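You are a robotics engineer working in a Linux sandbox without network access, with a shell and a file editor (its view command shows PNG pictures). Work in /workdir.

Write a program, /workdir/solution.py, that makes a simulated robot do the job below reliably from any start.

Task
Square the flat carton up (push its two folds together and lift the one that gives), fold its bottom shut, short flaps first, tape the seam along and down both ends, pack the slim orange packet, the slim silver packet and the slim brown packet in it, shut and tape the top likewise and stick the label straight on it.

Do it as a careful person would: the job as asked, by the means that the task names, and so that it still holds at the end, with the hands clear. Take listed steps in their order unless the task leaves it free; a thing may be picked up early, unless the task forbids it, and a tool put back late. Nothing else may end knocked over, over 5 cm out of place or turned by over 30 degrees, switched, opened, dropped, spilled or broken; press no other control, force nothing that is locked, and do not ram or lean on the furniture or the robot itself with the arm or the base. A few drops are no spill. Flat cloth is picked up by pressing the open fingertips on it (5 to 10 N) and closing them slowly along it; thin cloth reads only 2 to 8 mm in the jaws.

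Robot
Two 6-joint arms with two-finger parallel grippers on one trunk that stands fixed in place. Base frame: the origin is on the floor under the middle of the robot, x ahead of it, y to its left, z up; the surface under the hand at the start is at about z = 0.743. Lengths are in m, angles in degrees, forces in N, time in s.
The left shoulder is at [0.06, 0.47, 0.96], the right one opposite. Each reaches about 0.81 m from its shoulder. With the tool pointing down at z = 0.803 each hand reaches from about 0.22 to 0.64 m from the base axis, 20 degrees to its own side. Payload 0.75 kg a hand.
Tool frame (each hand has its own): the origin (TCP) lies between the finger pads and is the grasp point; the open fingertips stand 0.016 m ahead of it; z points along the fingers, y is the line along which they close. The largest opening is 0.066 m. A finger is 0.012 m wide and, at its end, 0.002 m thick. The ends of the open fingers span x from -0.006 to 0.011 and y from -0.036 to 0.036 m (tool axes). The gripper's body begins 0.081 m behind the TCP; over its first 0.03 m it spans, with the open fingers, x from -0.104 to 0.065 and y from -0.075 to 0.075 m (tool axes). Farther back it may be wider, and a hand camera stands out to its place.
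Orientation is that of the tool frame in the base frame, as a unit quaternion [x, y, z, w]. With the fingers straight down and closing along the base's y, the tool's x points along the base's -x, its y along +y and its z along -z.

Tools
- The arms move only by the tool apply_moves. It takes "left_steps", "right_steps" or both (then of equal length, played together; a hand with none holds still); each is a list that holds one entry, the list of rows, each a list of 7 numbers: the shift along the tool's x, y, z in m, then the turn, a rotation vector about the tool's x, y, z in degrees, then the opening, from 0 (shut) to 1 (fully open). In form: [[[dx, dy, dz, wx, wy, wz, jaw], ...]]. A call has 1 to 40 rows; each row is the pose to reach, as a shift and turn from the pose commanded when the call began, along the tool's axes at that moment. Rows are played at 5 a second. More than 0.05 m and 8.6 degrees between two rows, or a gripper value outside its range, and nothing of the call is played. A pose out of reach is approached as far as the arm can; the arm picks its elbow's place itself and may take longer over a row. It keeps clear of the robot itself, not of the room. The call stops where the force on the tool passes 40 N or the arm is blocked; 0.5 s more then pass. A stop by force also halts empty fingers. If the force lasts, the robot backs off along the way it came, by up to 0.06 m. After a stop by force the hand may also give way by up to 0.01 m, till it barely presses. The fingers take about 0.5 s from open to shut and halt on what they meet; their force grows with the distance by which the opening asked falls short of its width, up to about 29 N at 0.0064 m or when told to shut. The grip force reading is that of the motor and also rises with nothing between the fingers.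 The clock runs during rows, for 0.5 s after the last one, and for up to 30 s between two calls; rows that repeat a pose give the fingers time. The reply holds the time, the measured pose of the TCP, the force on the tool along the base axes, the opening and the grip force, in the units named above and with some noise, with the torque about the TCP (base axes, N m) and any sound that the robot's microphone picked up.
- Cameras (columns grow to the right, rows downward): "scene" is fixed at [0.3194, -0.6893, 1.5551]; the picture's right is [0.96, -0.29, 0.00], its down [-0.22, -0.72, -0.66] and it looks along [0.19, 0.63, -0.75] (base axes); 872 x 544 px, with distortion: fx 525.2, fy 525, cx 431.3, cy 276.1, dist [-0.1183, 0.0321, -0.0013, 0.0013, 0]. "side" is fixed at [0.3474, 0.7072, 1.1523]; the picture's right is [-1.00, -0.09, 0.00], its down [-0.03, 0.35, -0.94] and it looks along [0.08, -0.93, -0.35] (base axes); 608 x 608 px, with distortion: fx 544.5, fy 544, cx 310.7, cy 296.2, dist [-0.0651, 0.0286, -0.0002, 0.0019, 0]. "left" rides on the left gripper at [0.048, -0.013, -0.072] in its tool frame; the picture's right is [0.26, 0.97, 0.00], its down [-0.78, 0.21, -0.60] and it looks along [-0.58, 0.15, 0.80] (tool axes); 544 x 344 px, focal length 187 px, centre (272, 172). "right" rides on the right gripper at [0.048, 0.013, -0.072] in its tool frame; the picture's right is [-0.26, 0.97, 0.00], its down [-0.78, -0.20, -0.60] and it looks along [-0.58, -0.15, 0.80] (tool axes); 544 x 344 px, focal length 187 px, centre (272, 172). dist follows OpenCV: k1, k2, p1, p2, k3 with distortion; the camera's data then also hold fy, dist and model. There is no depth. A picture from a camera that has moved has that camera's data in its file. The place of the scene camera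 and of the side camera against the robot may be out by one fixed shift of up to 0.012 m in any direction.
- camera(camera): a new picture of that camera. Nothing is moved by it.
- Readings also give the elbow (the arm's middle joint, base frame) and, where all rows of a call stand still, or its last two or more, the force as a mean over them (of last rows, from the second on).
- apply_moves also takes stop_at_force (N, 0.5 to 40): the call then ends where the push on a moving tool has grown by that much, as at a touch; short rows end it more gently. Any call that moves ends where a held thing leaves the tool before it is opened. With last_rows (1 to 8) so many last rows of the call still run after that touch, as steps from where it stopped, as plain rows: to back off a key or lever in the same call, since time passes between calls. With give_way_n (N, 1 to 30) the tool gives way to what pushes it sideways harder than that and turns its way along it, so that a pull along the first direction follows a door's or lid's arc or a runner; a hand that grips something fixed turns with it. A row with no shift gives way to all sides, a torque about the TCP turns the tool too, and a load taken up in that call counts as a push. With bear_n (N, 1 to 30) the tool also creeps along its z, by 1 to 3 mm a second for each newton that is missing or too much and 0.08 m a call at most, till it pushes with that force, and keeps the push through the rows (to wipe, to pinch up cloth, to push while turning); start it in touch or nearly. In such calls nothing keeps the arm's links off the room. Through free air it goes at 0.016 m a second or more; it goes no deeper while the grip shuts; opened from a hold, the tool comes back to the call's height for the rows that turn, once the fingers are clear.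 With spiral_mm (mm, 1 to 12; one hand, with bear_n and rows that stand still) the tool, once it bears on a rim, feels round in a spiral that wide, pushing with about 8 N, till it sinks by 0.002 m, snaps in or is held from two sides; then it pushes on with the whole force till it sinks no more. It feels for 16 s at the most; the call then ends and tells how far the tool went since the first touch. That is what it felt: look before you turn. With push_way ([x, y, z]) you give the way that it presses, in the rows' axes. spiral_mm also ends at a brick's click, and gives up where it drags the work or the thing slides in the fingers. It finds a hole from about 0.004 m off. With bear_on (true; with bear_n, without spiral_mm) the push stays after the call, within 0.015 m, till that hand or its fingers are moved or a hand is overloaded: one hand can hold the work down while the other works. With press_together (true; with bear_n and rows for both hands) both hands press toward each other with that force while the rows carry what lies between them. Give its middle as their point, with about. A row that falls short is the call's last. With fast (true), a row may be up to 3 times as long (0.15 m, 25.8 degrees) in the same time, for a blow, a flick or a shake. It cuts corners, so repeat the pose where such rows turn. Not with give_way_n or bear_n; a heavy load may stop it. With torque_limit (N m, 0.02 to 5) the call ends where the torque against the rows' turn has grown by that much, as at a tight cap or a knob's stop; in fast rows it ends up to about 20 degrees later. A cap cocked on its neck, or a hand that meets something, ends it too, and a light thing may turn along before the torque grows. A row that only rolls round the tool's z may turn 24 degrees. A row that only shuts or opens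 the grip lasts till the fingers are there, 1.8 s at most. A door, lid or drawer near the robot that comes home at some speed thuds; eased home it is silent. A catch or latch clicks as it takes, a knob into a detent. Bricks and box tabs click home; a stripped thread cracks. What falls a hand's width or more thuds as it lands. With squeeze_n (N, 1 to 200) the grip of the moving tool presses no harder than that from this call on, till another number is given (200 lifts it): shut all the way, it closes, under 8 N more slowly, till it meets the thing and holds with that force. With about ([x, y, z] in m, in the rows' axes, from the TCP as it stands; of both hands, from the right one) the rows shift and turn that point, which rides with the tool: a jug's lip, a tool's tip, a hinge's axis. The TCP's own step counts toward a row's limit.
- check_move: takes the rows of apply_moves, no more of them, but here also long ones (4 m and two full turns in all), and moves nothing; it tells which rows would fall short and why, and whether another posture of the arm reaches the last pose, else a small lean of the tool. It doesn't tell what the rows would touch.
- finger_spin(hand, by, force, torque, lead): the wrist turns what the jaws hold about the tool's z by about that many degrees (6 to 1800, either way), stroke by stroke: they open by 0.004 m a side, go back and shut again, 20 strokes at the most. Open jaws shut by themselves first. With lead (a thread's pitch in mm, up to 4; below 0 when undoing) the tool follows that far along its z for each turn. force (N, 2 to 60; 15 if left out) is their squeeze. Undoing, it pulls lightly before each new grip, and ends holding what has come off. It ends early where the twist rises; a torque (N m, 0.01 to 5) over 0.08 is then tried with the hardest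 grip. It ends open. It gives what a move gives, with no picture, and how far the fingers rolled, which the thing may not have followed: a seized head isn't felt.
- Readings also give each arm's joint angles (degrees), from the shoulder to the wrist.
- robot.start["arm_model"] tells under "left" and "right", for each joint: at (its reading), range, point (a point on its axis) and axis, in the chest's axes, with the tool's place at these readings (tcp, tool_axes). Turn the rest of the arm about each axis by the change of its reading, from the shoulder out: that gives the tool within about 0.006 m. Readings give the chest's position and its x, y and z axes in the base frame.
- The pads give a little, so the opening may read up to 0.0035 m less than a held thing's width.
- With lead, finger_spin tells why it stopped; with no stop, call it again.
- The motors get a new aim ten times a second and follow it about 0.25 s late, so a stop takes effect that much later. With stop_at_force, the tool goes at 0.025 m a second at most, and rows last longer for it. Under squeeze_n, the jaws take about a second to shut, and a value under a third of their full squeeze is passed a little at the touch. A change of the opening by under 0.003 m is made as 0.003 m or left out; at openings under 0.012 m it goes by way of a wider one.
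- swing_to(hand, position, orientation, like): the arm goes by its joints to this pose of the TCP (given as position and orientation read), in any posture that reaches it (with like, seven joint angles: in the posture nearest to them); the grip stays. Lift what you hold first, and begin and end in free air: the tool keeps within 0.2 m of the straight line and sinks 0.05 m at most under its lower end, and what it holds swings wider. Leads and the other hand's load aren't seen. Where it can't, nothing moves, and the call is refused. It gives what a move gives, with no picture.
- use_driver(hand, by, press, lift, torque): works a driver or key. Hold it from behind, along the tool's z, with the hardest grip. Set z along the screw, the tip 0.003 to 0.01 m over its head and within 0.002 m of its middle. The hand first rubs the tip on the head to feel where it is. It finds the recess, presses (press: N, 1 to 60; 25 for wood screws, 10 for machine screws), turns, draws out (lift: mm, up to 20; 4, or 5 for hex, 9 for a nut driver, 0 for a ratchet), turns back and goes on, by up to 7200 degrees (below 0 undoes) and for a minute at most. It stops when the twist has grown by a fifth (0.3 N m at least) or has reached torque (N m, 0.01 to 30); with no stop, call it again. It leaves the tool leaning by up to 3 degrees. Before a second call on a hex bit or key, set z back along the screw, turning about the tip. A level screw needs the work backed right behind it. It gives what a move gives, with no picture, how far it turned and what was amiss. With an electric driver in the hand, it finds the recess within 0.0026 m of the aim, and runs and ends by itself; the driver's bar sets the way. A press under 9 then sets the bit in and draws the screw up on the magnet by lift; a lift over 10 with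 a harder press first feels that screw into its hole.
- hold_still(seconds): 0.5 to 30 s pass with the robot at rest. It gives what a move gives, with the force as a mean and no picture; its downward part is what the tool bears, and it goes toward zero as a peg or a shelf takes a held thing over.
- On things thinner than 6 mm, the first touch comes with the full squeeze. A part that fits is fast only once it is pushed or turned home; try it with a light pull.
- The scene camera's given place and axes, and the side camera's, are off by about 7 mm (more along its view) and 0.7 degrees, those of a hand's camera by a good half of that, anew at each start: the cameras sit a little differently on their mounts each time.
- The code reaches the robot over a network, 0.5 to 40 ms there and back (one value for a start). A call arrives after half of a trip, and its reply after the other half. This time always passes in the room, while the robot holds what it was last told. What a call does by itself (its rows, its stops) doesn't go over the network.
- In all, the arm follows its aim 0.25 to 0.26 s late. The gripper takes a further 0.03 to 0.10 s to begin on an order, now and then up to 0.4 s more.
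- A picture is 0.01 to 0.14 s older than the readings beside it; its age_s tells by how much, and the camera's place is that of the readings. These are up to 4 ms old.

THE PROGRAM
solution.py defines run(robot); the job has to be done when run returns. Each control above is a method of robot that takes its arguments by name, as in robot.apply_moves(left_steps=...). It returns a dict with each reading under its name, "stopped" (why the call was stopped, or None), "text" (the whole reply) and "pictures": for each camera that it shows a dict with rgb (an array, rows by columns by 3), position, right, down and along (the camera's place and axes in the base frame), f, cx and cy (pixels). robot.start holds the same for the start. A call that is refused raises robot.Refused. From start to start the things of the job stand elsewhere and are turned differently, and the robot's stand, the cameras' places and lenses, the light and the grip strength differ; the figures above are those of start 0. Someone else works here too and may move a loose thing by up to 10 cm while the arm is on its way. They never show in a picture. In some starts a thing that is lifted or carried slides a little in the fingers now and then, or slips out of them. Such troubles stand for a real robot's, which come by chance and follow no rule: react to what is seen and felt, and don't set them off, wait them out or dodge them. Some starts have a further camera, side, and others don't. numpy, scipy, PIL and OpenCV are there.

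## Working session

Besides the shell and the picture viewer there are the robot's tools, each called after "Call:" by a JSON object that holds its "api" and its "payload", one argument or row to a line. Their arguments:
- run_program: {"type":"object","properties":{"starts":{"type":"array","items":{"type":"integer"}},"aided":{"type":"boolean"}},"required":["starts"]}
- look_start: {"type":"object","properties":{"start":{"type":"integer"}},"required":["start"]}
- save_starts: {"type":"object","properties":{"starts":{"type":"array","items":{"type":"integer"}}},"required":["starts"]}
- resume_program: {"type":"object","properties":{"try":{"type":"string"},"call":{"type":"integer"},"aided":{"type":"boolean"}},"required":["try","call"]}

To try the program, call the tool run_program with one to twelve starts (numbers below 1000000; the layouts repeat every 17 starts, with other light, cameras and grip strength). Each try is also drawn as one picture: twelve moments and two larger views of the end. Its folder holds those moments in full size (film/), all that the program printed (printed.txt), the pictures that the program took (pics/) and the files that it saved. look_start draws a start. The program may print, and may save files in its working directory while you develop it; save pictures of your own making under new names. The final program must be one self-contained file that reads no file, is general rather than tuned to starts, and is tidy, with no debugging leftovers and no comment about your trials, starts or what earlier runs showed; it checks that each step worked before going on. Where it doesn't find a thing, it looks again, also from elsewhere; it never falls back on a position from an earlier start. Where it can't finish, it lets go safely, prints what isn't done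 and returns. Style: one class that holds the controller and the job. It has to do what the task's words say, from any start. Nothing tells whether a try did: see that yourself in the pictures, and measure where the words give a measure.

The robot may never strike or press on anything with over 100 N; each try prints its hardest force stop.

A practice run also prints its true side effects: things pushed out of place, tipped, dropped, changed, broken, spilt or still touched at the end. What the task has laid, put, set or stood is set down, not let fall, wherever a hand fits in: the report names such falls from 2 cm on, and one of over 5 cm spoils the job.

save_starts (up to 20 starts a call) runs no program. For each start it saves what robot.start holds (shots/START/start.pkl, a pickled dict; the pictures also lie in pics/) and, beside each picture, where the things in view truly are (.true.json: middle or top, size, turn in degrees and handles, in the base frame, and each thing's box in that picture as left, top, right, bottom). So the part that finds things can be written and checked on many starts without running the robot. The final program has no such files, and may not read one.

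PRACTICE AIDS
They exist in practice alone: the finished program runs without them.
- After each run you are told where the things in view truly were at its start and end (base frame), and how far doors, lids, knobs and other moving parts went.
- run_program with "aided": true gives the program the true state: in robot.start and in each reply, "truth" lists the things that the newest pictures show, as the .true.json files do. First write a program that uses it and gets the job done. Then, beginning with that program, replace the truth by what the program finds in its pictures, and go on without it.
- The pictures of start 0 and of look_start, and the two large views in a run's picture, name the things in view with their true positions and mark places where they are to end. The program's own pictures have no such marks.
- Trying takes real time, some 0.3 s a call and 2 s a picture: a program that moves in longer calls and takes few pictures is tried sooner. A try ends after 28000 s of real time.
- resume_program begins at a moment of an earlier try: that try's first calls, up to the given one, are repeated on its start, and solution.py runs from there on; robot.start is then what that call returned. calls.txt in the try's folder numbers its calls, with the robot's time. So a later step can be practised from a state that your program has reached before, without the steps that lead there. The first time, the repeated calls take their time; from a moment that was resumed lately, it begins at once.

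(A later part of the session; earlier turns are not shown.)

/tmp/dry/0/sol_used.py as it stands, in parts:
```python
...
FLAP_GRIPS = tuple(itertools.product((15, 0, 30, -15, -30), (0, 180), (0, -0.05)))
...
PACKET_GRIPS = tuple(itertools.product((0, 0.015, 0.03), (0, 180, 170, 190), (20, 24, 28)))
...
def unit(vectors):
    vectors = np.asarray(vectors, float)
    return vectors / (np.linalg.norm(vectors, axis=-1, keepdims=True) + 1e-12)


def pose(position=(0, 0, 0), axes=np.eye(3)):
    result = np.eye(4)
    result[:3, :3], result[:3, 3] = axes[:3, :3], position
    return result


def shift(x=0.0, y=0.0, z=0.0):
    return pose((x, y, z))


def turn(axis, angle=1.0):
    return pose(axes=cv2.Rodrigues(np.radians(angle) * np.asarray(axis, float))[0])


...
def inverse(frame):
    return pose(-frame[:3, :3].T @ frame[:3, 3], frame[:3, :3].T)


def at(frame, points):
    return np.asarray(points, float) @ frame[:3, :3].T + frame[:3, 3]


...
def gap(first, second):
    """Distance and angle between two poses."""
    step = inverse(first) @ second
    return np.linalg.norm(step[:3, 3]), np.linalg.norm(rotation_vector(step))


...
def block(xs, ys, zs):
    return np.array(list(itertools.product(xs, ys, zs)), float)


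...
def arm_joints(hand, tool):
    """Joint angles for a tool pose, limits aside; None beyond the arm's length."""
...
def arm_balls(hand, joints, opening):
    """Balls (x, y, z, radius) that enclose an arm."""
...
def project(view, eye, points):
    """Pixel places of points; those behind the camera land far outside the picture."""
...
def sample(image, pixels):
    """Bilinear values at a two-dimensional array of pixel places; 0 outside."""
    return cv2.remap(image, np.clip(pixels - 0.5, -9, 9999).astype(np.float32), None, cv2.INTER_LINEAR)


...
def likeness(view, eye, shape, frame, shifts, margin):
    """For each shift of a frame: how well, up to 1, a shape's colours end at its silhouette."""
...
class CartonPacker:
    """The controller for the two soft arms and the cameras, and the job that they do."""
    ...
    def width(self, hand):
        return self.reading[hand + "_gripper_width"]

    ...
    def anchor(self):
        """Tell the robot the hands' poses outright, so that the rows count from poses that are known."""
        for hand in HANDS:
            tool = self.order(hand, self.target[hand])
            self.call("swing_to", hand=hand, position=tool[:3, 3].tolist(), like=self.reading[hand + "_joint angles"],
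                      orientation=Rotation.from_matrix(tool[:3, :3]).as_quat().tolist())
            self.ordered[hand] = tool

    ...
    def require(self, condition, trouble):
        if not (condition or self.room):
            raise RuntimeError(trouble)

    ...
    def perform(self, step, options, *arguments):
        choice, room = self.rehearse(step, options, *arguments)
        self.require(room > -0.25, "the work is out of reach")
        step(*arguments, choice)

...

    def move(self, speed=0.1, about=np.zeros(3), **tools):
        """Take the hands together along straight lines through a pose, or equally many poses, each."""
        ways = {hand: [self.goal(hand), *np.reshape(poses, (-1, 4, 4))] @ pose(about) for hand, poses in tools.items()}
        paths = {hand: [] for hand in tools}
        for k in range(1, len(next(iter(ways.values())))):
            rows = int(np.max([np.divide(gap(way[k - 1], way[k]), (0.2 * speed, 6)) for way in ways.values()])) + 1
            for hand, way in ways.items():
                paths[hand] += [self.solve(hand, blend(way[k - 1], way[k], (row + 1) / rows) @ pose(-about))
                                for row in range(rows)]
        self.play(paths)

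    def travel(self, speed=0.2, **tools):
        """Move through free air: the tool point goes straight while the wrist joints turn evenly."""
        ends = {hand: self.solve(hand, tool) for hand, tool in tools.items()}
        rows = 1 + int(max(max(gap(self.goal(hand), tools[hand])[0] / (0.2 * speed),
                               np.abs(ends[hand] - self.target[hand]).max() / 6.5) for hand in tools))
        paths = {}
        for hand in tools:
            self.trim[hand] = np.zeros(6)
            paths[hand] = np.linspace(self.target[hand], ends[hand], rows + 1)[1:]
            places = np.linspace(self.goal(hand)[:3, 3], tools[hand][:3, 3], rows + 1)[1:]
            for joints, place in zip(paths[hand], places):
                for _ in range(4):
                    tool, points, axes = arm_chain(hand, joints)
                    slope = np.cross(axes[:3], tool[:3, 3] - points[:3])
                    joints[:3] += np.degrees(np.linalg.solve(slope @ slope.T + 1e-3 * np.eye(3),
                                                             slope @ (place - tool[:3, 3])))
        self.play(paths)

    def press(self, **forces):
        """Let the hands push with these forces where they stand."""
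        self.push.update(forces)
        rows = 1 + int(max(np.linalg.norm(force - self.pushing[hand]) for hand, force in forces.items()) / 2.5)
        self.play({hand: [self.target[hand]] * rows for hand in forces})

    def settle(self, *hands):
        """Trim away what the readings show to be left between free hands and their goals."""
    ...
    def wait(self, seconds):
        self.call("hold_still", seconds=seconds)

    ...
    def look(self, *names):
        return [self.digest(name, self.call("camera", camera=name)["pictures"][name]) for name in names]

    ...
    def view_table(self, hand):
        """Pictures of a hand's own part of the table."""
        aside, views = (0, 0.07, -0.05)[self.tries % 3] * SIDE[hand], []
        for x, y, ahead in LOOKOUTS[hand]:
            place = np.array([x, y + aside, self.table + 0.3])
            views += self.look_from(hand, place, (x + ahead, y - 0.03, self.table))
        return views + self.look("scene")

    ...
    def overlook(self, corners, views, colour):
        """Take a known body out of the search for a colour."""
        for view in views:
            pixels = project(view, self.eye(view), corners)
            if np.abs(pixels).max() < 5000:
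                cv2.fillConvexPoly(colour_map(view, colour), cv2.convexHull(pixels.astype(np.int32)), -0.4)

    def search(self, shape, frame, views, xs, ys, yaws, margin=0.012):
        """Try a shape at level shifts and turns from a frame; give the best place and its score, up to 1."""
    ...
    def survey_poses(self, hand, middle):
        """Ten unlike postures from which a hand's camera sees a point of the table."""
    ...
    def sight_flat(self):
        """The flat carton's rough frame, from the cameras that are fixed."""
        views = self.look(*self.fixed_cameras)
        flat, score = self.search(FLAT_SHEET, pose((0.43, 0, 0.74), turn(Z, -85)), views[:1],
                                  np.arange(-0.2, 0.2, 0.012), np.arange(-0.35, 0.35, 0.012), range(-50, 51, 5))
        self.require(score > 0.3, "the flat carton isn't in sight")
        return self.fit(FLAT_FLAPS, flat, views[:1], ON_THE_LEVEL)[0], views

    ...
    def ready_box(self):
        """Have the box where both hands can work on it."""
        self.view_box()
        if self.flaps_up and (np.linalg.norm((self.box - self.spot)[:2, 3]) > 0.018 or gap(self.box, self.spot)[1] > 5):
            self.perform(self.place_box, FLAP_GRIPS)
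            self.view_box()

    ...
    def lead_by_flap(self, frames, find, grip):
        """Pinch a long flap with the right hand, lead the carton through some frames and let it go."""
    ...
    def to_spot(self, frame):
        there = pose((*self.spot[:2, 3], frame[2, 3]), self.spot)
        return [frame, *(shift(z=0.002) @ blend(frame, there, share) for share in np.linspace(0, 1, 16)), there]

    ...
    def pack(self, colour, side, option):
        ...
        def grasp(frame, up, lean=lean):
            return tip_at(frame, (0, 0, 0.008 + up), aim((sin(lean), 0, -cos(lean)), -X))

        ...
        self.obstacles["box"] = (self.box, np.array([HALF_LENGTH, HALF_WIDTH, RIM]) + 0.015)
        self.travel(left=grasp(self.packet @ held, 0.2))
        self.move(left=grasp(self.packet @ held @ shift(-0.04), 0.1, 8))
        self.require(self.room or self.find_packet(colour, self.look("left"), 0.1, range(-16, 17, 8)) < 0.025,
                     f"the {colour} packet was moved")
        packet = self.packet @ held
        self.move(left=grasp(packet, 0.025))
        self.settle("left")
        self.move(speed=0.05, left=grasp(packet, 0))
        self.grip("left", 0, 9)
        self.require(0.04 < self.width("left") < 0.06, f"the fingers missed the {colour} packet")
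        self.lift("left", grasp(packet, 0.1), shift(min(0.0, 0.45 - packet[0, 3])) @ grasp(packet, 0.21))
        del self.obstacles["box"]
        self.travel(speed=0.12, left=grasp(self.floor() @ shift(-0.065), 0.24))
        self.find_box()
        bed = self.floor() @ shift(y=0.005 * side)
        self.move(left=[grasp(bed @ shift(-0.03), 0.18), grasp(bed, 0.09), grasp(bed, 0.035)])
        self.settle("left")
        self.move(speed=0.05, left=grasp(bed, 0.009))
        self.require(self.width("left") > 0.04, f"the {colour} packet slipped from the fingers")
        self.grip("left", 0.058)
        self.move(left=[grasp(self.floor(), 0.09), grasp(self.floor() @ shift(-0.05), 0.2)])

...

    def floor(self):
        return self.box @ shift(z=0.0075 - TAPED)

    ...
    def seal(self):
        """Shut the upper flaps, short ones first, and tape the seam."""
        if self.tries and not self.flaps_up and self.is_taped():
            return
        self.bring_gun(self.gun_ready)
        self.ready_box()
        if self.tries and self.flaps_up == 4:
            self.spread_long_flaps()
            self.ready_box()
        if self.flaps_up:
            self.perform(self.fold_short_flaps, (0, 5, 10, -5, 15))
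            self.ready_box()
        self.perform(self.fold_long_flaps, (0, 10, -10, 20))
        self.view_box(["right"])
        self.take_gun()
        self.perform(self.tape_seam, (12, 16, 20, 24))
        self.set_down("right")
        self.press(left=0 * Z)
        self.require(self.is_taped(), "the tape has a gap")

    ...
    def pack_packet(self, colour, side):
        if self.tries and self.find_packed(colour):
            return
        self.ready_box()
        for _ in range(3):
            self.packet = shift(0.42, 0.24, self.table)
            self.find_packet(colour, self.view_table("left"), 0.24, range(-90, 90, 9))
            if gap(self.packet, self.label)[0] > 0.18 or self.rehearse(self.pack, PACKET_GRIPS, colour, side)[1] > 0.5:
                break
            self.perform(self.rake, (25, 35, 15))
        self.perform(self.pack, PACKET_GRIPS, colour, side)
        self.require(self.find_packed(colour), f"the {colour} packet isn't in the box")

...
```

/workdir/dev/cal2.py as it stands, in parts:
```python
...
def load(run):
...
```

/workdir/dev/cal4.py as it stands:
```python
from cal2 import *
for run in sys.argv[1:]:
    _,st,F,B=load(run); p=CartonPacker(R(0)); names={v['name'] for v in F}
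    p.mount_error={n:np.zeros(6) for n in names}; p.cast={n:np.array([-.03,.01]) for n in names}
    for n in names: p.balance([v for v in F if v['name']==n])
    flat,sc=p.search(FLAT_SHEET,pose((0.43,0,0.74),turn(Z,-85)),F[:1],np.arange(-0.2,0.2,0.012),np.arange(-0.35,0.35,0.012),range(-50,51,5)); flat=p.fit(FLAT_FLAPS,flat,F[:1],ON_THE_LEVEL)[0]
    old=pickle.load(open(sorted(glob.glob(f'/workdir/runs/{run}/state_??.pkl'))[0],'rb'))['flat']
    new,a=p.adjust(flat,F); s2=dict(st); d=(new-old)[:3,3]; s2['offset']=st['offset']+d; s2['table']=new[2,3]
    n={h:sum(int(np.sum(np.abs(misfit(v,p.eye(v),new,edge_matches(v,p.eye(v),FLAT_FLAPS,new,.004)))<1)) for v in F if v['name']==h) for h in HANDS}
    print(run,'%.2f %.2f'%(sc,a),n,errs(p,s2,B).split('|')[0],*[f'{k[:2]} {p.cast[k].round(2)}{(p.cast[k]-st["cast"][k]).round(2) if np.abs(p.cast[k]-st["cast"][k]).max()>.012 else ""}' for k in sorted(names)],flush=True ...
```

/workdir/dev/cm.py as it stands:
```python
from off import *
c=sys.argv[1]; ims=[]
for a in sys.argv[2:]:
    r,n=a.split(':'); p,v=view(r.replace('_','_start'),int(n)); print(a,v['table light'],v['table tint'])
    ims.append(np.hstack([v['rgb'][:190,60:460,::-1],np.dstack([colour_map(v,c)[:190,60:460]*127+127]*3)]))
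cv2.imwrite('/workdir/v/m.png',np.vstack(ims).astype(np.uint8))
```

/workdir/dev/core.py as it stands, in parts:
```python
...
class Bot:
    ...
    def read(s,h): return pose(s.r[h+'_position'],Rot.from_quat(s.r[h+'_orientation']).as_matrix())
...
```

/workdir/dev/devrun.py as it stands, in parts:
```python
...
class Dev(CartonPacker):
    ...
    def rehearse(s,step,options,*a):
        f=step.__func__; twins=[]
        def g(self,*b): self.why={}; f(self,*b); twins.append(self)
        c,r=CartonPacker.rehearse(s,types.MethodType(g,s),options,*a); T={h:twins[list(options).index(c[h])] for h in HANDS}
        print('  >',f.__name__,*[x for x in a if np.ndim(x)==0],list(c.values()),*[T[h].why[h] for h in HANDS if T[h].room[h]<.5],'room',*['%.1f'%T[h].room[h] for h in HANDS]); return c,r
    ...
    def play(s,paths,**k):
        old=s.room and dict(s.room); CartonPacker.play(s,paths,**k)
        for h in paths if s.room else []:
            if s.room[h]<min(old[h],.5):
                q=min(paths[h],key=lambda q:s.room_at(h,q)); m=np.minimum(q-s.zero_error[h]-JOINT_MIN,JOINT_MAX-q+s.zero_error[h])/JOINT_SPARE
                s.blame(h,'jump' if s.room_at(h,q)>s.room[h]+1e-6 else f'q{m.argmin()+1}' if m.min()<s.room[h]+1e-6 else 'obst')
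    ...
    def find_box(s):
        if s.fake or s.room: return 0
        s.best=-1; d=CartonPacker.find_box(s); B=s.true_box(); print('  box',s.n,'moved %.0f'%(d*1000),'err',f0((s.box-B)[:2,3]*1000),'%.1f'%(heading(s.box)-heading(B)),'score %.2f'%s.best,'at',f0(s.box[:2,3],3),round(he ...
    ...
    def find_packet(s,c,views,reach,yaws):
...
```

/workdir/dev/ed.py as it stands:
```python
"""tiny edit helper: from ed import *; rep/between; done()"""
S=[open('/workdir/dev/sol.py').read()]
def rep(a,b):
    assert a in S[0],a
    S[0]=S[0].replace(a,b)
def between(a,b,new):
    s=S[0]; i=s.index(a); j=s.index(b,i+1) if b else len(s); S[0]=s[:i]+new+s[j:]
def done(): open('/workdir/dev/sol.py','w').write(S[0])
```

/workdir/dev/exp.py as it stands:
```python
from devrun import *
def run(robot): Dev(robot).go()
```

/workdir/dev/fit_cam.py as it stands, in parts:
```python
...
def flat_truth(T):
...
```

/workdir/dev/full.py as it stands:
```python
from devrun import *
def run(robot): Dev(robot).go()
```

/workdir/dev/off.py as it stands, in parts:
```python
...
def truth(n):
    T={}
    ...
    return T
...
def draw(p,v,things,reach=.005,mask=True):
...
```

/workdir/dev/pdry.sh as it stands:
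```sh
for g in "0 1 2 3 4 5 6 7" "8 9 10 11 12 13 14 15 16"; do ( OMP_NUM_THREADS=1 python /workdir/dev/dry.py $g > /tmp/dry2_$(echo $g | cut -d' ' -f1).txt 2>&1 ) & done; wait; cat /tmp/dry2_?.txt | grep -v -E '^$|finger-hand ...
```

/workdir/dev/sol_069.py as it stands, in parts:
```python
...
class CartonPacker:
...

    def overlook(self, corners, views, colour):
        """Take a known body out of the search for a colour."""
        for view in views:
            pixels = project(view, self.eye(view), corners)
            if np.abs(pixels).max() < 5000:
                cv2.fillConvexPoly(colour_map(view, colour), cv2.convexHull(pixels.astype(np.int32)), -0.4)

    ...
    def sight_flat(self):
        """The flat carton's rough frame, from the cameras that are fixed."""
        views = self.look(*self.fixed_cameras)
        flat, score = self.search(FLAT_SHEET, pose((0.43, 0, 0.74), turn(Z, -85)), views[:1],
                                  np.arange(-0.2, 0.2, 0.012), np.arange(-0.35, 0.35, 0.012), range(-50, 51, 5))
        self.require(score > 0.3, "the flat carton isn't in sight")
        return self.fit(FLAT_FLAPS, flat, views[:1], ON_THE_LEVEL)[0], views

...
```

```bash
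cd /workdir/dev; cat > e1.py <<'E'
from ed import *
between('    def balance(self','    def overlook(self','''    def balance(self, views, flat):
        """Learn a camera's colour cast from the flat carton in its pictures, and take it out of them."""
        middle = at(flat, [block(np.linspace(-0.09, 0.26, 12), np.linspace(-0.1, 0.1, 8), (0.01,))])
        tints = np.vstack([sample(view["tint"], project(view, self.eye(view), middle))[0] for view in views])
        cast = np.median([BOARD_TINT, *tints[tints.sum(axis=1) > 0.22]], axis=0) - BOARD_TINT
        self.cast[views[0]["name"]] += cast
        for view in views:
            view["tint"] -= cast

''')
between('''        views = [self.balance(self.look(name))''','''        return self.fit(FLAT_FLAPS, flat, views[:1]''','''        views, middle = self.look(*self.fixed_cameras), pose((0.43, 0, 0.74), turn(Z, -85))
        places = np.arange(-0.2, 0.2, 0.012), np.arange(-0.35, 0.35, 0.012), range(-50, 51, 5)
        flat, score = max((self.search(FLAT_SHEET, middle, [{**views[0], "tint": views[0]["tint"] + cast}], *places)
                           for cast in (0, -0.07, 0.07)), key=lambda found: found[1])
        self.require(score > 0.3, "the flat carton isn't in sight")
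        for view in views:
            self.balance([view], flat)
''')
rep('''            views += self.balance(round_trip)
''','''            self.balance(round_trip, before)
            views += round_trip
''')
done()
E
./py e1.py; ./py - <<'E'
s=open('cal4.py').read()
s=s.replace("    for n in names: p.balance([v for v in F if v['name']==n])\n","    p.look=lambda *a:F[:1]\n")
i=s.index("    flat,sc=p.search"); j=s.index("    old=")
s=s[:i]+"    flat,_=p.sight_flat(); sc=likeness(F[0],p.eye(F[0]),FLAT_SHEET,flat,np.zeros((1,3)),.012)[0]\n    for n in HANDS: p.balance([v for v in F if v['name']==n],flat)\n    for v in F[1:]:\n        if v['name'] not in HANDS: p.cast[v['name']][:]=(-.03,.01); p.balance([v],flat)\n"+s[j:]
open('cal4.py','w').write(s)
E
(./py cal4.py 070_start27 070_start21 066_start3 > /tmp/c1 2>&1 &  ./py cal4.py 070_start22 070_start26 066_start16 > /tmp/c2 2>&1; wait); cat /tmp/c1 /tmp/c2; ./py cm.py board 070_22:4 066_3:4
```

```text
070_start27 0.73 0.93 {'left': 898, 'right': 877} l 6.7/7.9 r 4.9/11.4 s 3.4/4.0  le [-0.06 -0.06] ri [-0.13 -0.11] sc [-0.06 -0.05] si [-0.06 -0.07]
070_start21 0.76 0.89 {'left': 965, 'right': 846} l 1.8/8.3 r 3.0/3.4 s 0.5/1.5  le [-0.06 -0.01] ri [-0.02 -0.05] sc [-0.02  0.03] si [-0.04 -0.02]
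066_start3 0.60 0.88 {'left': 813, 'right': 864} l 4.8/5.1 r 3.6/4.9 s 3.5/3.7  le [-0.05  0.  ] ri [-0.03  0.01] sc [-0.02 -0.01] si [-0.08 -0.01]
070_start22 0.31 0.95 {'left': 1064, 'right': 928} l 4.5/9.1 r 1.9/3.9 s 5.3/9.1  le [-0.09 -0.03] ri [-0.07 -0.04] sc [-0.04 -0.03] si [-0.06 -0.03]
070_start26 0.52 0.91 {'left': 967, 'right': 862} l 3.4/7.7 r 2.7/6.3 s 2.9/8.1  le [-0.    0.09] ri [-0.02  0.07] sc [0.   0.09] si [-0.01  0.06]
066_start16 0.65 0.91 {'left': 992, 'right': 872} l 1.7/2.4 r 2.4/3.5 s 0.8/1.1  le [-0.05  0.01] ri [-0.04  0.02] sc [-0.09  0.01] si [-0.04  0.03]
070_22:4 123.51824188232422 -0.05213454414159059
066_3:4 131.26820373535156 -0.018153783418238166
```

View /workdir/v/m.png

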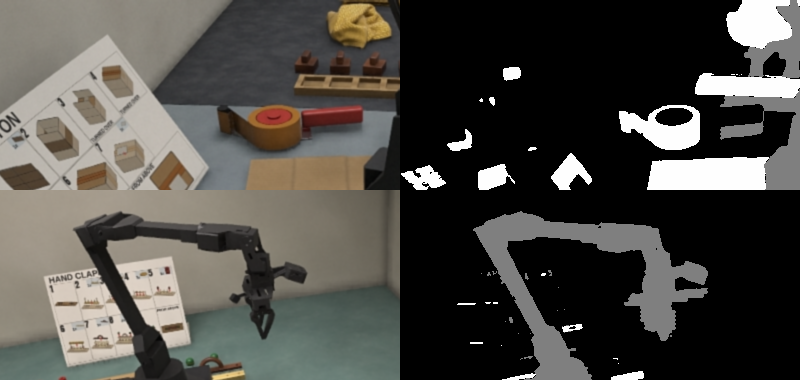

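```bash
cd /workdir/dev; cat > sf.py <<'E'
from cal2 import *
ims=[]
for run in sys.argv[1:]:
    n=[int(l.split()[0]) for l in open(f'/workdir/runs/{run}/log.txt') if 'sight_flat' in l][:2]
    V=[view(run,k)[1] for k in n]; print([v['name'] for v in V])
    p=CartonPacker(R(0)); p.look=lambda *a:V[:1]; flat,_=p.sight_flat(); v=V[0]
    ims.append(cv2.resize(draw(p,v,[(FLAT_FLAPS,flat)],.01),(545,340)))
cv2.imwrite('/workdir/v/m.png',np.hstack(ims))
E
./py sf.py 070_start22 070_start26; ./py - <<'E'
import pickle,glob
for f in sorted(glob.glob('/workdir/shots/*/start.pkl'))[:20]: print(f.split('/')[3],list(pickle.load(open(f,'rb'))['pictures']),end='; ')
E
```

```text
['scene', 'side']
['scene', 'side']
0 ['scene', 'right', 'left', 'side']; 1 ['scene', 'right', 'left', 'side']; 10 ['scene', 'right', 'left', 'side']; 11 ['scene', 'right', 'left', 'side']; 12 ['scene', 'right', 'left', 'side']; 13 ['scene', 'right', 'left', 'side']; 14 ['scene', 'right', 'left', 'side']; 15 ['scene', 'right', 'left', 'side']; 16 ['scene', 'right', 'left', 'side']; 2 ['scene', 'right', 'left', 'side']; 3 ['scene', 'right', 'left', 'side']; 4 ['scene', 'right', 'left', 'side']; 5 ['scene', 'right', 'left', 'side']; 6 ['scene', 'right', 'left', 'side']; 7 ['scene', 'right', 'left', 'side']; 8 ['scene', 'right', 'left', 'side']; 9 ['scene', 'right', 'left', 'side']; 
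```

View /workdir/v/m.png

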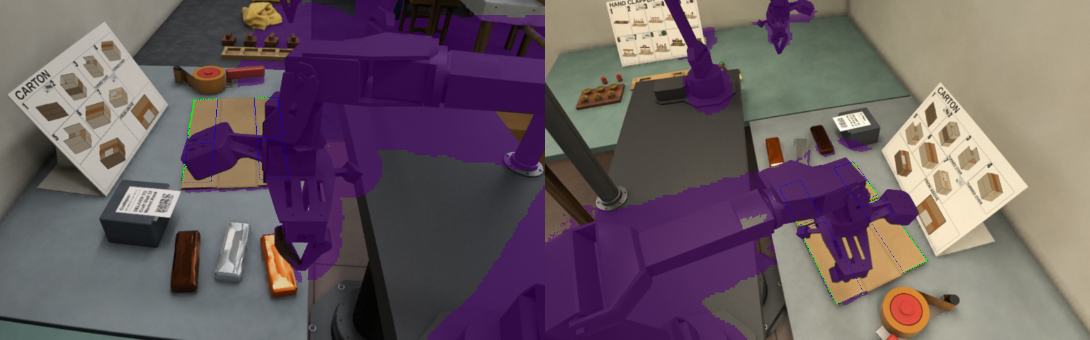

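```bash
cd /workdir/dev; cat > park.py <<'E'
from cal2 import *
C=[]
for n in range(17): C.append((n,np.array(R(n).start['pictures']['scene']['position'])))
for d in glob.glob('/workdir/runs/070*'):
    run=d.split('/')[-1]; k=[int(l.split()[0]) for l in open(d+'/log.txt') if 'sight_flat' in l][0]; C.append((run[9:],view(run,k)[1]['stated'][:3,3]))
print(' '.join(f'{n}:{c.round(2)}' for n,c in C))
Fs=[flat_truth(truth(n)) for n in range(17)]; P=np.array([at(F,block(np.linspace(-.118,.288,8),np.linspace(-RIM,RIM,5),(0,))) for F in Fs])
for x,y,z in [(.33,.38,1.03),(.3,.5,1.0),(.26,.55,1.0),(.26,.6,1.0),(.24,.65,1.0),(.3,.65,.98),(.26,.45,.98),(.26,.3,.98),(.33,.15,1.0),(.22,.2,.98)]:
    Q={h:arm_joints(h,pose((x,y*SIDE[h],z),aim(-Z,-X))) for h in HANDS}
    if any(q is None for q in Q.values()): print(x,y,z,'no'); continue
    B=np.vstack([arm_balls(h,Q[h],.066) for h in HANDS]); o=[]
    for n,c in C:
        r=unit(P-c); b=B[:,:3]-c; o.append((r@b.T>np.sqrt(np.abs((b**2).sum(1)-(.8*B[:,3])**2))).any(2).mean(1))
    print(x,y,z,'mean %.2f p90 %.2f max %.2f'%(np.mean(o),np.percentile(o,90),np.max(o)),Q['right'].round())
E
./py park.py
```

```text
0:[ 0.32 -0.69  1.56] 1:[ 0.3  -0.74  1.42] 2:[ 0.22 -0.7   1.4 ] 3:[ 0.27 -0.69  1.53] 4:[0.24 0.73 1.34] 5:[ 0.15 -0.74  1.43] 6:[ 0.18 -0.68  1.54] 7:[ 0.23 -0.73  1.48] 8:[ 0.15 -0.62  1.48] 9:[ 0.24 -0.69  1.48] 10:[-0.24  0.48  1.44] 11:[ 0.24 -0.65  1.52] 12:[ 0.4  -0.66  1.45] 13:[ 0.37 -0.69  1.49] 14:[ 0.4  -0.62  1.81] 15:[ 0.22 -0.7   1.48] 16:[ 0.3  -0.67  1.54] 19:[0.04 0.44 1.55] 25:[0.09 0.42 1.6 ] 22:[0.36 0.68 1.38] 23:[ 0.25 -0.71  1.48] 27:[ 0.34 -0.73  1.48] 26:[ 0.24 -0.62  1.55] 21:[ 0.39 -0.68  1.42] 24:[-0.21  0.49  1.95]
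0.33 0.38 1.03 mean 0.39 p90 0.72 max 0.93 [ 18. -14. 111.   0.  83.  18.]
0.3 0.5 1.0 mean 0.36 p90 0.82 max 1.00 [ -7. -21. 123.   0.  78.  -7.]
0.26 0.55 1.0 mean 0.17 p90 0.64 max 1.00 [-22. -26. 127.   0.  79. -22.]
0.26 0.6 1.0 mean 0.08 p90 0.30 max 0.90 [-33. -22. 123.   0.  78. -33.]
0.24 0.65 1.0 mean 0.02 p90 0.00 max 0.70 [-45. -18. 121.   0.  78. -45.]
0.3 0.65 0.98 mean 0.05 p90 0.15 max 0.82 [-37.  -9. 116.   0.  73. -37.]
0.26 0.45 0.98 mean 0.24 p90 0.60 max 0.95 [  6. -28. 132.   0.  76.   6.]
0.26 0.3 0.98 mean 0.16 p90 0.39 max 0.72 [ 40. -16. 122.   0.  74.  40.]
0.33 0.15 1.0 mean 0.08 p90 0.33 max 0.62 [50. 12. 86.  0. 82. 50.]
0.22 0.2 0.98 mean 0.06 p90 0.23 max 0.62 [ 59.  -6. 113.   0.  74.  59.]
```

```bash
cd /workdir/dev; cat > e1.py <<'E'
from ed import *
between('    def sight_flat(self','        self.flat, agreement','''    def park(self, y):
        self.jaw = {hand: 1.0 for hand in HANDS}
        self.travel(**{hand: pose((0.26, y * SIDE[hand], 1.0), aim(-Z, -X)) for hand in HANDS})

    def sight_flat(self):
        """The flat carton's rough frame, and the fixed cameras' views of it with the arms drawn in and spread."""
        def sighting(cast):
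            return self.search(FLAT_SHEET, pose((0.43, 0, 0.74), turn(Z, -85)),
                               [{**view, "tint": view["tint"] + cast} for view in views["scene"]],
                               np.arange(-0.2, 0.2, 0.012), np.arange(-0.35, 0.35, 0.012), range(-50, 51, 5))

        views = {name: [] for name in self.fixed_cameras}
        for y in (0.18, 0.67):
            self.park(y)
            for name in views:
                views[name] += self.look(name)
        flat, score = max(map(sighting, (0, -0.07, 0.07)), key=lambda found: found[1])
        self.require(score > 0.3, "the flat carton isn't in sight")
        for name in views:
            self.balance(views[name], flat)
        return self.fit(FLAT_FLAPS, flat, views["scene"], ON_THE_LEVEL)[0], sum(views.values(), [])

    def survey(self):
        """Look at the flat carton from many postures, to learn its place and the robot's own errors."""
        before, views = self.sight_flat()
        self.anchor()
        self.table = before[2, 3]
        for hand in HANDS:
            round_trip = []
            for tool in self.survey_poses(hand, at(before, 0.085 * X)):
                self.travel(**{hand: tool})
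                self.wait(0.5)
                round_trip += self.look(hand)
            self.balance(round_trip, before)
            views += round_trip
            self.park(0.4)
        after, more = self.sight_flat()
''')
done()
E
./py e1.py; sed -n '/def sight_flat/,/def find_lying/p' sol.py | tail -22; cat dry.py | head -70
```

```text
        """Look at the flat carton from many postures, to learn its place and the robot's own errors."""
        before, views = self.sight_flat()
        self.anchor()
        self.table = before[2, 3]
        for hand in HANDS:
            round_trip = []
            for tool in self.survey_poses(hand, at(before, 0.085 * X)):
                self.travel(**{hand: tool})
                self.wait(0.5)
                round_trip += self.look(hand)
            self.balance(round_trip, before)
            views += round_trip
            self.park(0.4)
        after, more = self.sight_flat()
        self.flat, agreement = self.adjust(before, views + more)
        self.table = self.flat[2, 3]
        x, y = np.clip(at(self.flat, 0.085 * X)[:2], (0.41, -0.17), (0.425, -0.08))
        self.spot = pose((x, -0.08, self.table), turn(Z, -25))
        self.clearing = pose((x, y - 0.01, self.table), turn(Z, -4))
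        self.require(gap(before, after)[0] < 0.008 and agreement > 0.7, "the pictures of the carton disagree")

    def find_lying(self, skews):
"""kinematic dry run of dev/exp.py on layouts: dry.py [layouts]"""
import sys,os,json,glob,re,pickle,traceback; sys.path.insert(0,'/workdir/dev')
from off import *
class Fake:
    class Refused(Exception): pass
    def __init__(s,start,state=None):
        s.layout=start%17; s.start=R(start%17).start; T=truth(start%17)
        s.q={h:np.delete(s.start[h+'_joint angles'],2) for h in HANDS}; s.cmd={h:tool_pose(h,s.q[h]) for h in HANDS}; s.jaw={h:1 for h in HANDS}; s.t=0
        for f in sorted(glob.glob('/workdir/runs/*/state_[67]?.pkl')):
            if int(f.split('start')[1].split('/')[0])%17==s.layout and int(f.split('/')[3][:3])>=37: T={**pickle.load(open(f,'rb'))['T'],**T}
        c=T['flat carton']['centre']; T.setdefault('red tape gun',dict(name='red tape gun',centre=[.52,c[1]-.43,c[2]+.027],yaw=10,size=[.307,.125,.058]))
        if state:
            d=pickle.load(open(state,'rb')); T=d['T']; s.cmd=dict(d['ordered']); s.q={h:arm_joints(h,s.cmd[h]) for h in HANDS}
        s.T=list(T.values()); s.pics=s.start['pictures']; s.start.update(s.reply()); s.start['pictures']=s.pics; s.warn=set(); s.near={}; s.trace=[]
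    def reply(s):
        r=dict(stopped=None,text='time_s',time_s=round(s.t,1),truth=s.T,pictures={})
        for h in HANDS:
            r[h+'_position']=s.cmd[h][:3,3].tolist(); r[h+'_orientation']=Rotation.from_matrix(s.cmd[h][:3,:3]).as_quat().tolist(); r[h+'_joint angles']=np.insert(s.q[h],2,0).tolist()
            r[h+'_wrist_force']=[0,0,0]; r[h+'_ft_torque']=[0,0,0]; r[h+'_gripper_width']=s.jaw[h]*0.066; r[h+'_gripper_force']=0
        return r
    def apply_moves(s,**kw):
        st=[f for f in traceback.extract_stack() if f.filename.endswith('sol.py') and f.name not in('play','call','move','travel','perform')]; where='/'.join(f'{f.name}:{f.lineno}' for f in st[-2:])
        A=dict(s.cmd); H=[h for h in HANDS if h+'_steps' in kw]; n=len(kw[H[0]+'_steps'][0]); assert n<=40
        for k in range(n):
            for h in H:
                r=kw[h+'_steps'][0][k]; T=A[h]@pose(r[:3],turn(r[3:6])); d,a=gap(s.cmd[h],T); s.cmd[h]=T
                if d>0.05 or a>8.6: raise s.Refused(f'row too long {d} {a}')
                q=arm_joints(h,T)
                if q is None: raise s.Refused('cmd out of reach')
                if np.abs(q-s.q[h]).max()>40: s.warn.add(f'{where} {h} jump')
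                s.q[h]=q; s.jaw[h]=r[6]
            for h in H: s.hits(h,where)
            s.trace.append((where,dict(s.q),dict(s.jaw)))
        s.t+=0.5+0.2*n; return s.reply()
    def swing_to(s,hand,position,orientation,like=None):
        s.cmd[hand]=pose(position,Rotation.from_quat(orientation).as_matrix()); s.q[hand]=arm_joints(hand,s.cmd[hand]); return s.reply()
    def hits(s,h,where):
        L=np.linspace; w=s.jaw[h]*.033; T=s.p.goal(h) if 0 else s.cmd[h]
        parts=dict(rail=block(L(-.03,.03,5),L(-.075,.075,9),(-.081,-.11)),dummy=block(L(-.11,-.06,4),L(-.021,.021,3),(-.095,-.13)),cam=block((.04,.066),L(-.021,.021,3),(-.075,-.105)),
            finger=np.vstack([L([0,k*(w+.006),0.004],[0,k*(w+.04),-.05],5) for k in(-1,1)]),wrist=block((-.04,0,.04),(-.04,0,.04),L(-.12,-.23,5)))
        obst={'plate':(shift(-.1,0,.415),np.array([.56,1.3,.83]))}
        for t in s.T:
            if t['name'] in('label','label feeder','red tape gun') or 'packet' in t['name']:
                if not any(k in where for k in {'label':('label',),'feeder':('label',),'gun':('gun','tape','lift','set_down','let_go'),'packet':('lift','rake','pack','label','shove')}[t['name'].split()[-1]]): obst[t['name'].split()[-1]]=(pose(t['centre'],turn(Z,t['yaw'])),np.maximum(t['size'],.02))
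        if 'gun' in obst: G=obst['gun'][0]; obst['gun']=(G@shift(.036,.009),np.array([.1,.1,.058])); obst['handle']=(G@shift(-.087,-.018),np.array([.13,.02,.03]))
        O=s.cmd[HANDS[h=='left']]; obst.update(Orail=(O@shift(z=-.096),np.array([.06,.15,.03])),Odummy=(O@shift(-.07,0,-.112),np.array([.08,.042,.036])),Ocam=(O@shift(.045,0,-.09),np.array([.042,.042,.03])),Owrist=(O@shift(z=-.175),np.array([.08,.08,.13])),Ofinger=(O@shift(z=-.035),np.array([.025,.03+s.jaw[HANDS[h=='left']]*.066,.1])))
        for n,P in parts.items():
            P=at(T,P)
            for o,(F,size) in obst.items():
                d=(np.abs(at(inverse(F),P))-size/2).max(1).min()
                k=f"{where.split(':')[0]} {h[0]} {n}-{o}"
                if d<(.004 if o[0]!='O' else -.006 if o=='Ofinger' else 0): s.near[k]=min(s.near.get(k,(9,'')),(round(d*1000),where.split('/')[0]))
    def hold_still(s,seconds): s.t+=seconds; return s.reply()
    def camera(s,camera): return dict(text='taken',stopped=None,pictures={camera:s.pics[camera]},truth=s.T)
if __name__=='__main__':
    src=open('/workdir/dev/full.py').read(); m=re.search(r"state=\('(\w+)',(\d+)\)",src)
    D='/tmp/dry/'+(sys.argv+['a'])[1]; os.system(f'rm -rf {D}; mkdir -p {D}'); os.chdir(D); out=sys.stdout; W={}; WH={}
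    for start in [int(m.group(1).split('start')[1])] if m else map(int,sys.argv[1:] or range(17)):
        sys.stdout=open('out.txt','w',buffering=1); g={}; exec(compile(src,'/workdir/dev/full.py','exec'),g); f=Fake(start,m and f'/workdir/runs/{m.group(1)}/state_{m.group(2)}.pkl')
        try: g['run'](f); res='ok'
        except RuntimeError as e: res=str(e)+str([f'{x.name}:{x.lineno}' for x in traceback.extract_tb(e.__traceback__) if x.filename.endswith('sol.py')][:3])
        for k,(d,w) in f.near.items(): W.setdefault(k,[]).append(f'{start}:{d}'); WH[k]=w
        L=[l.strip(' >\n') for l in open('out.txt') if l.startswith('  >') and ('room' not in l or os.environ.get('SHOW','zzz') in l or min(map(float,l.split()[-2:]))<float(os.environ.get('ROOM',.5)))]
        print(start,res,round(f.t),*L,*sorted(f.warn),sep=' | ',file=out,end='\n' if f.warn or L else '; ')
    print(file=out)
    for k in W: print(k,WH[k].split(':')[1],'-',*W[k][:8],file=out)
```

```bash
cd /workdir/dev; cat > e1.py <<'E'
from ed import *
rep('''    def move(self, speed=0.1, about=np.zeros(3), **tools):
        """Take the hands together along straight lines through a pose, or equally many poses, each."""
''','''    def move(self, speed=0.1, about=np.zeros(3), wary=False, **tools):
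        """Take the hands together along straight lines through a pose, or equally many poses, each.

        A wary move is given up at a touch.
        """
''')
rep('''                                for row in range(rows)]
        self.play(paths)
''','''                                for row in range(rows)]
        self.play(paths, **({"stop_at_force": 13} if wary else {}))
''')
rep("self.move(speed=0.05, left=grasp(packet, 0))","self.move(speed=0.025, wary=True, left=grasp(packet, 0))")
between('''        del self.obstacles["box"]
        self.travel(speed=0.12''','''        self.require(self.width("left") > 0.04, f"the {colour} packet slipped''','''        self.travel(speed=0.12, left=grasp(self.floor() @ shift(-0.1, 0.2), 0.245))
        del self.obstacles["box"]
        self.move(left=grasp(self.floor() @ shift(-0.065), 0.24))
        self.find_box()
        bed = self.floor()
        self.move(left=[grasp(bed @ shift(-0.03), 0.18), grasp(bed @ shift(-0.013), 0.13)])
        self.move(speed=0.025, wary=True, left=[grasp(bed, 0.09), grasp(bed @ shift(y=0.005 * side), 0.035)])
        self.settle("left")
        self.move(speed=0.025, left=grasp(bed @ shift(y=0.005 * side), 0.009))
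''')
rep('''        self.move(left=[grasp(self.floor(), 0.09), grasp(self.floor() @ shift(-0.05), 0.2)])''','''        self.move(left=[grasp(bed, 0.09), grasp(bed @ shift(-0.05), 0.2)])''')
rep('''    def floor(self):''','''    def sweep(self, way, grip):
        """Slide the box sideways and back, to push off a packet that lies too near it for the hand."""
        self.lead_by_flap([self.box, *self.to_spot(self.box @ shift(y=way))], self.find_box, grip)

    def floor(self):''')
between('''        self.ready_box()
        for _ in range(3):
            self.packet = shift''','''        self.perform(self.pack, PACKET_GRIPS''','''        for _ in range(4):
            self.ready_box()
            self.packet = shift(0.42, 0.22, self.table)
            self.find_packet(colour, self.view_table("left"), 0.26, range(-90, 90, 9))
            room = self.rehearse(self.pack, PACKET_GRIPS, colour, side)[1]
            across = at(inverse(self.box), self.packet[:3, 3])[1]
            if room < 0 and across < 0.18:
                self.perform(self.sweep, FLAP_GRIPS, min(0.2 - across, 0.09))
            elif room <= 0.5 and gap(self.packet, self.label)[0] < 0.18:
                self.perform(self.rake, (25, 35, 15))
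            else:
                break
''')
done()
E
./py e1.py; ./L 070_26 305 314 130;  for s in 19 21 22 23 24 25 27; do grep "turn_over:974" /workdir/runs/070_start$s/log.txt | tail -1 | cut -c1-120; done; sed -i 's/s.sight_flat=lambda:(F,\[\])/s.sight_flat=lambda:(s.park(.18),s.park(.67),(F,[]))[2]; s.balance=lambda *a:0/' devrun.py; sh pdry.sh
```

```text
306 turn_over:970 move | l e 0,-0,2 F 1,-1,1 w66 | r e 1,-1,0 F -1,-1,1 w66 | c 0.475,-0.008,0.870 y152 t90 w89 b92,92,90,90 t0,-0
307 turn_over:971 move | l e 5,5,1 F -3,5,1 w66 | r e 1,-2,0 F -4,-5,2 w66 | c 0.478,-0.006,0.870 y152 t90 w89 b92,91,90,90 t0,-0,
308 turn_over:974 move | l e 8,4,2 F 5,14,1 w66 | r e 2,-0,0 F -10,-15,1 w66 | c 0.480,-0.004,0.870 y152 t90 w89 b92,91,90,90 t0,-
309 turn_over:974 move | l e 12,6,6 F 3,14,1 w66 | r e -3,3,-0 F -4,-13,2 w66 | c 0.434,-0.061,0.870 y177 t90 w89 b92,91,90,90 t0,
310 turn_over:974 move | l e 9,5,3 F 3,13,-2 w66 | r e -6,3,-1 F -1,-12,-3 w66 | c 0.429,-0.062,0.937 y177 t89 w89 b92,91,90,90 t0
311 turn_over:974 move | l e 5,1,14 F 1,12,1 w66 | r e 2,-2,-2 F 1,-13,-6 w66 | c 0.449,-0.068,0.939 y-158 t90 w89 b92,91,90,90 t0
312 turn_over:974 move | l e -6,-3,1 F -2,15,0 w66 | r e 7,-7,3 F -1,-13,2 w66 | c 0.449,-0.072,0.893 y-5 t91 w89 b91,91,90,90 t0,
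313 turn_over:974 move | l e 6,2,7 F 1,2,0 w66 | r e 7,-5,9 F 1,-1,1 w66 | c 0.456,-0.068,0.786 y-4 t90 w89 b91,90,90,90 t-0,-0,0,
314 recover:596 press | l e -0,-0,3 F 0,2,-2 w66 | r e 0,0,1 F -0,-1,-2 w66 | c 0.456,-0.068,0.786 y-4 t90 w89 b91,90,90,90 t-0,-0
339 turn_over:974 move | l e 5,3,-0 F 1,14,-1 w66 | r e 1,-3,-0 F 1,-13,-3 w66 | c 0.426,-0.077,0.791 y-4 t90 w88 b93,91
313 turn_over:974 move | l e 8,3,1 F 4,12,-2 w66 | r e 5,-3,1 F -0,-14,-2 w66 | c 0.438,-0.018,0.799 y-4 t89 w90 b91,91,
393 turn_over:974 move | l e 4,1,2 F 1,13,-1 w66 | r e 2,-3,1 F 2,-13,-4 w66 | c 0.444,-0.096,0.795 y-4 t90 w89 b93,90,9
320 turn_over:974 move | l e 6,3,8 F -4,18,3 w66 | r e 2,-5,-1 F -1,-15,-3 w66 | c 0.432,-0.103,0.804 y-6 t92 w89 b91,90
311 turn_over:974 move | l e 7,3,1 F 2,14,-3 w66 | r e 4,-3,1 F -2,-14,-2 w66 | c 0.444,-0.005,0.801 y-4 t90 w92 b90,90,
316 turn_over:974 move | l e 7,3,1 F 1,14,-3 w66 | r e 1,-4,-1 F 2,-14,-2 w66 | c 0.436,-0.076,0.792 y-4 t90 w91 b93,91,
327 turn_over:974 move | l e 1,-2,3 F -0,10,-2 w66 | r e 3,2,3 F -1,-10,-3 w66 | c 0.419,-0.016,0.789 y-5 t90 w90 b93,92
0 | ok | 971 | pack orange 1 [(0.03, 0, 28), (0, 0, 20)] l@1294 obst room 0.0 1.0 | pack orange 1 [(0.03, 0, 28), (0, 0, 20)] l@1294 obst room 0.0 1.0 |rake| stick_label [20, 20] l@1398 q6 room 0.3 1.0
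1 | ok | 947; 2 | ok | 946 | stick_label [25, 20] l@1403 q4 room 0.3 1.0
3 | ok | 987 |rake
4 | ok | 956; 5 | ok | 937; 6 | ok | 948 |rake
7 | ok | 963; 
open_carton r finger-gun 1431 - 4:2 6:0
open_up r finger-gun 874 - 4:2 6:2
open_carton l finger-packet 1431 - 7:1
open_up l finger-packet 874 - 7:1
square_carton l finger-packet 1437 - 7:1
8 | ok | 958; 9 | ok | 957 | pack brown 0 [(0.03, 170, 28), (0, 0, 20)] l@1296 obst room 0.2 1.0
10 | ok | 954; 11 | ok | 939 |rake
12 | ok | 926; 13 | ok | 927 | stick_label [20, 20] l@1410 obst room 0.4 1.0
14 | the work is out of reach['achieve:1528', 'return_gun:1467', 'bring_gun:1200'] | 422 | open_up [5, 45] r@871 q2 room 0.8 0.4 | square_up [5, 20] r@904 q1 room 0.6 -99.0 | slide_gun [(0, 0, 0, 180), (-0.065, -20, 50, 180)] r@1162 q2 room 1.0 -0.2 
15 | ok | 949; 16 | ok | 944 | stick_label [20, 20] l@1410 obst room 0.3 1.0
open_carton r finger-gun 1431 - 9:-8 13:-11
open_up r finger-gun 874 - 9:-6 13:-8
label_box l rail-plate 1501 - 16:4
```

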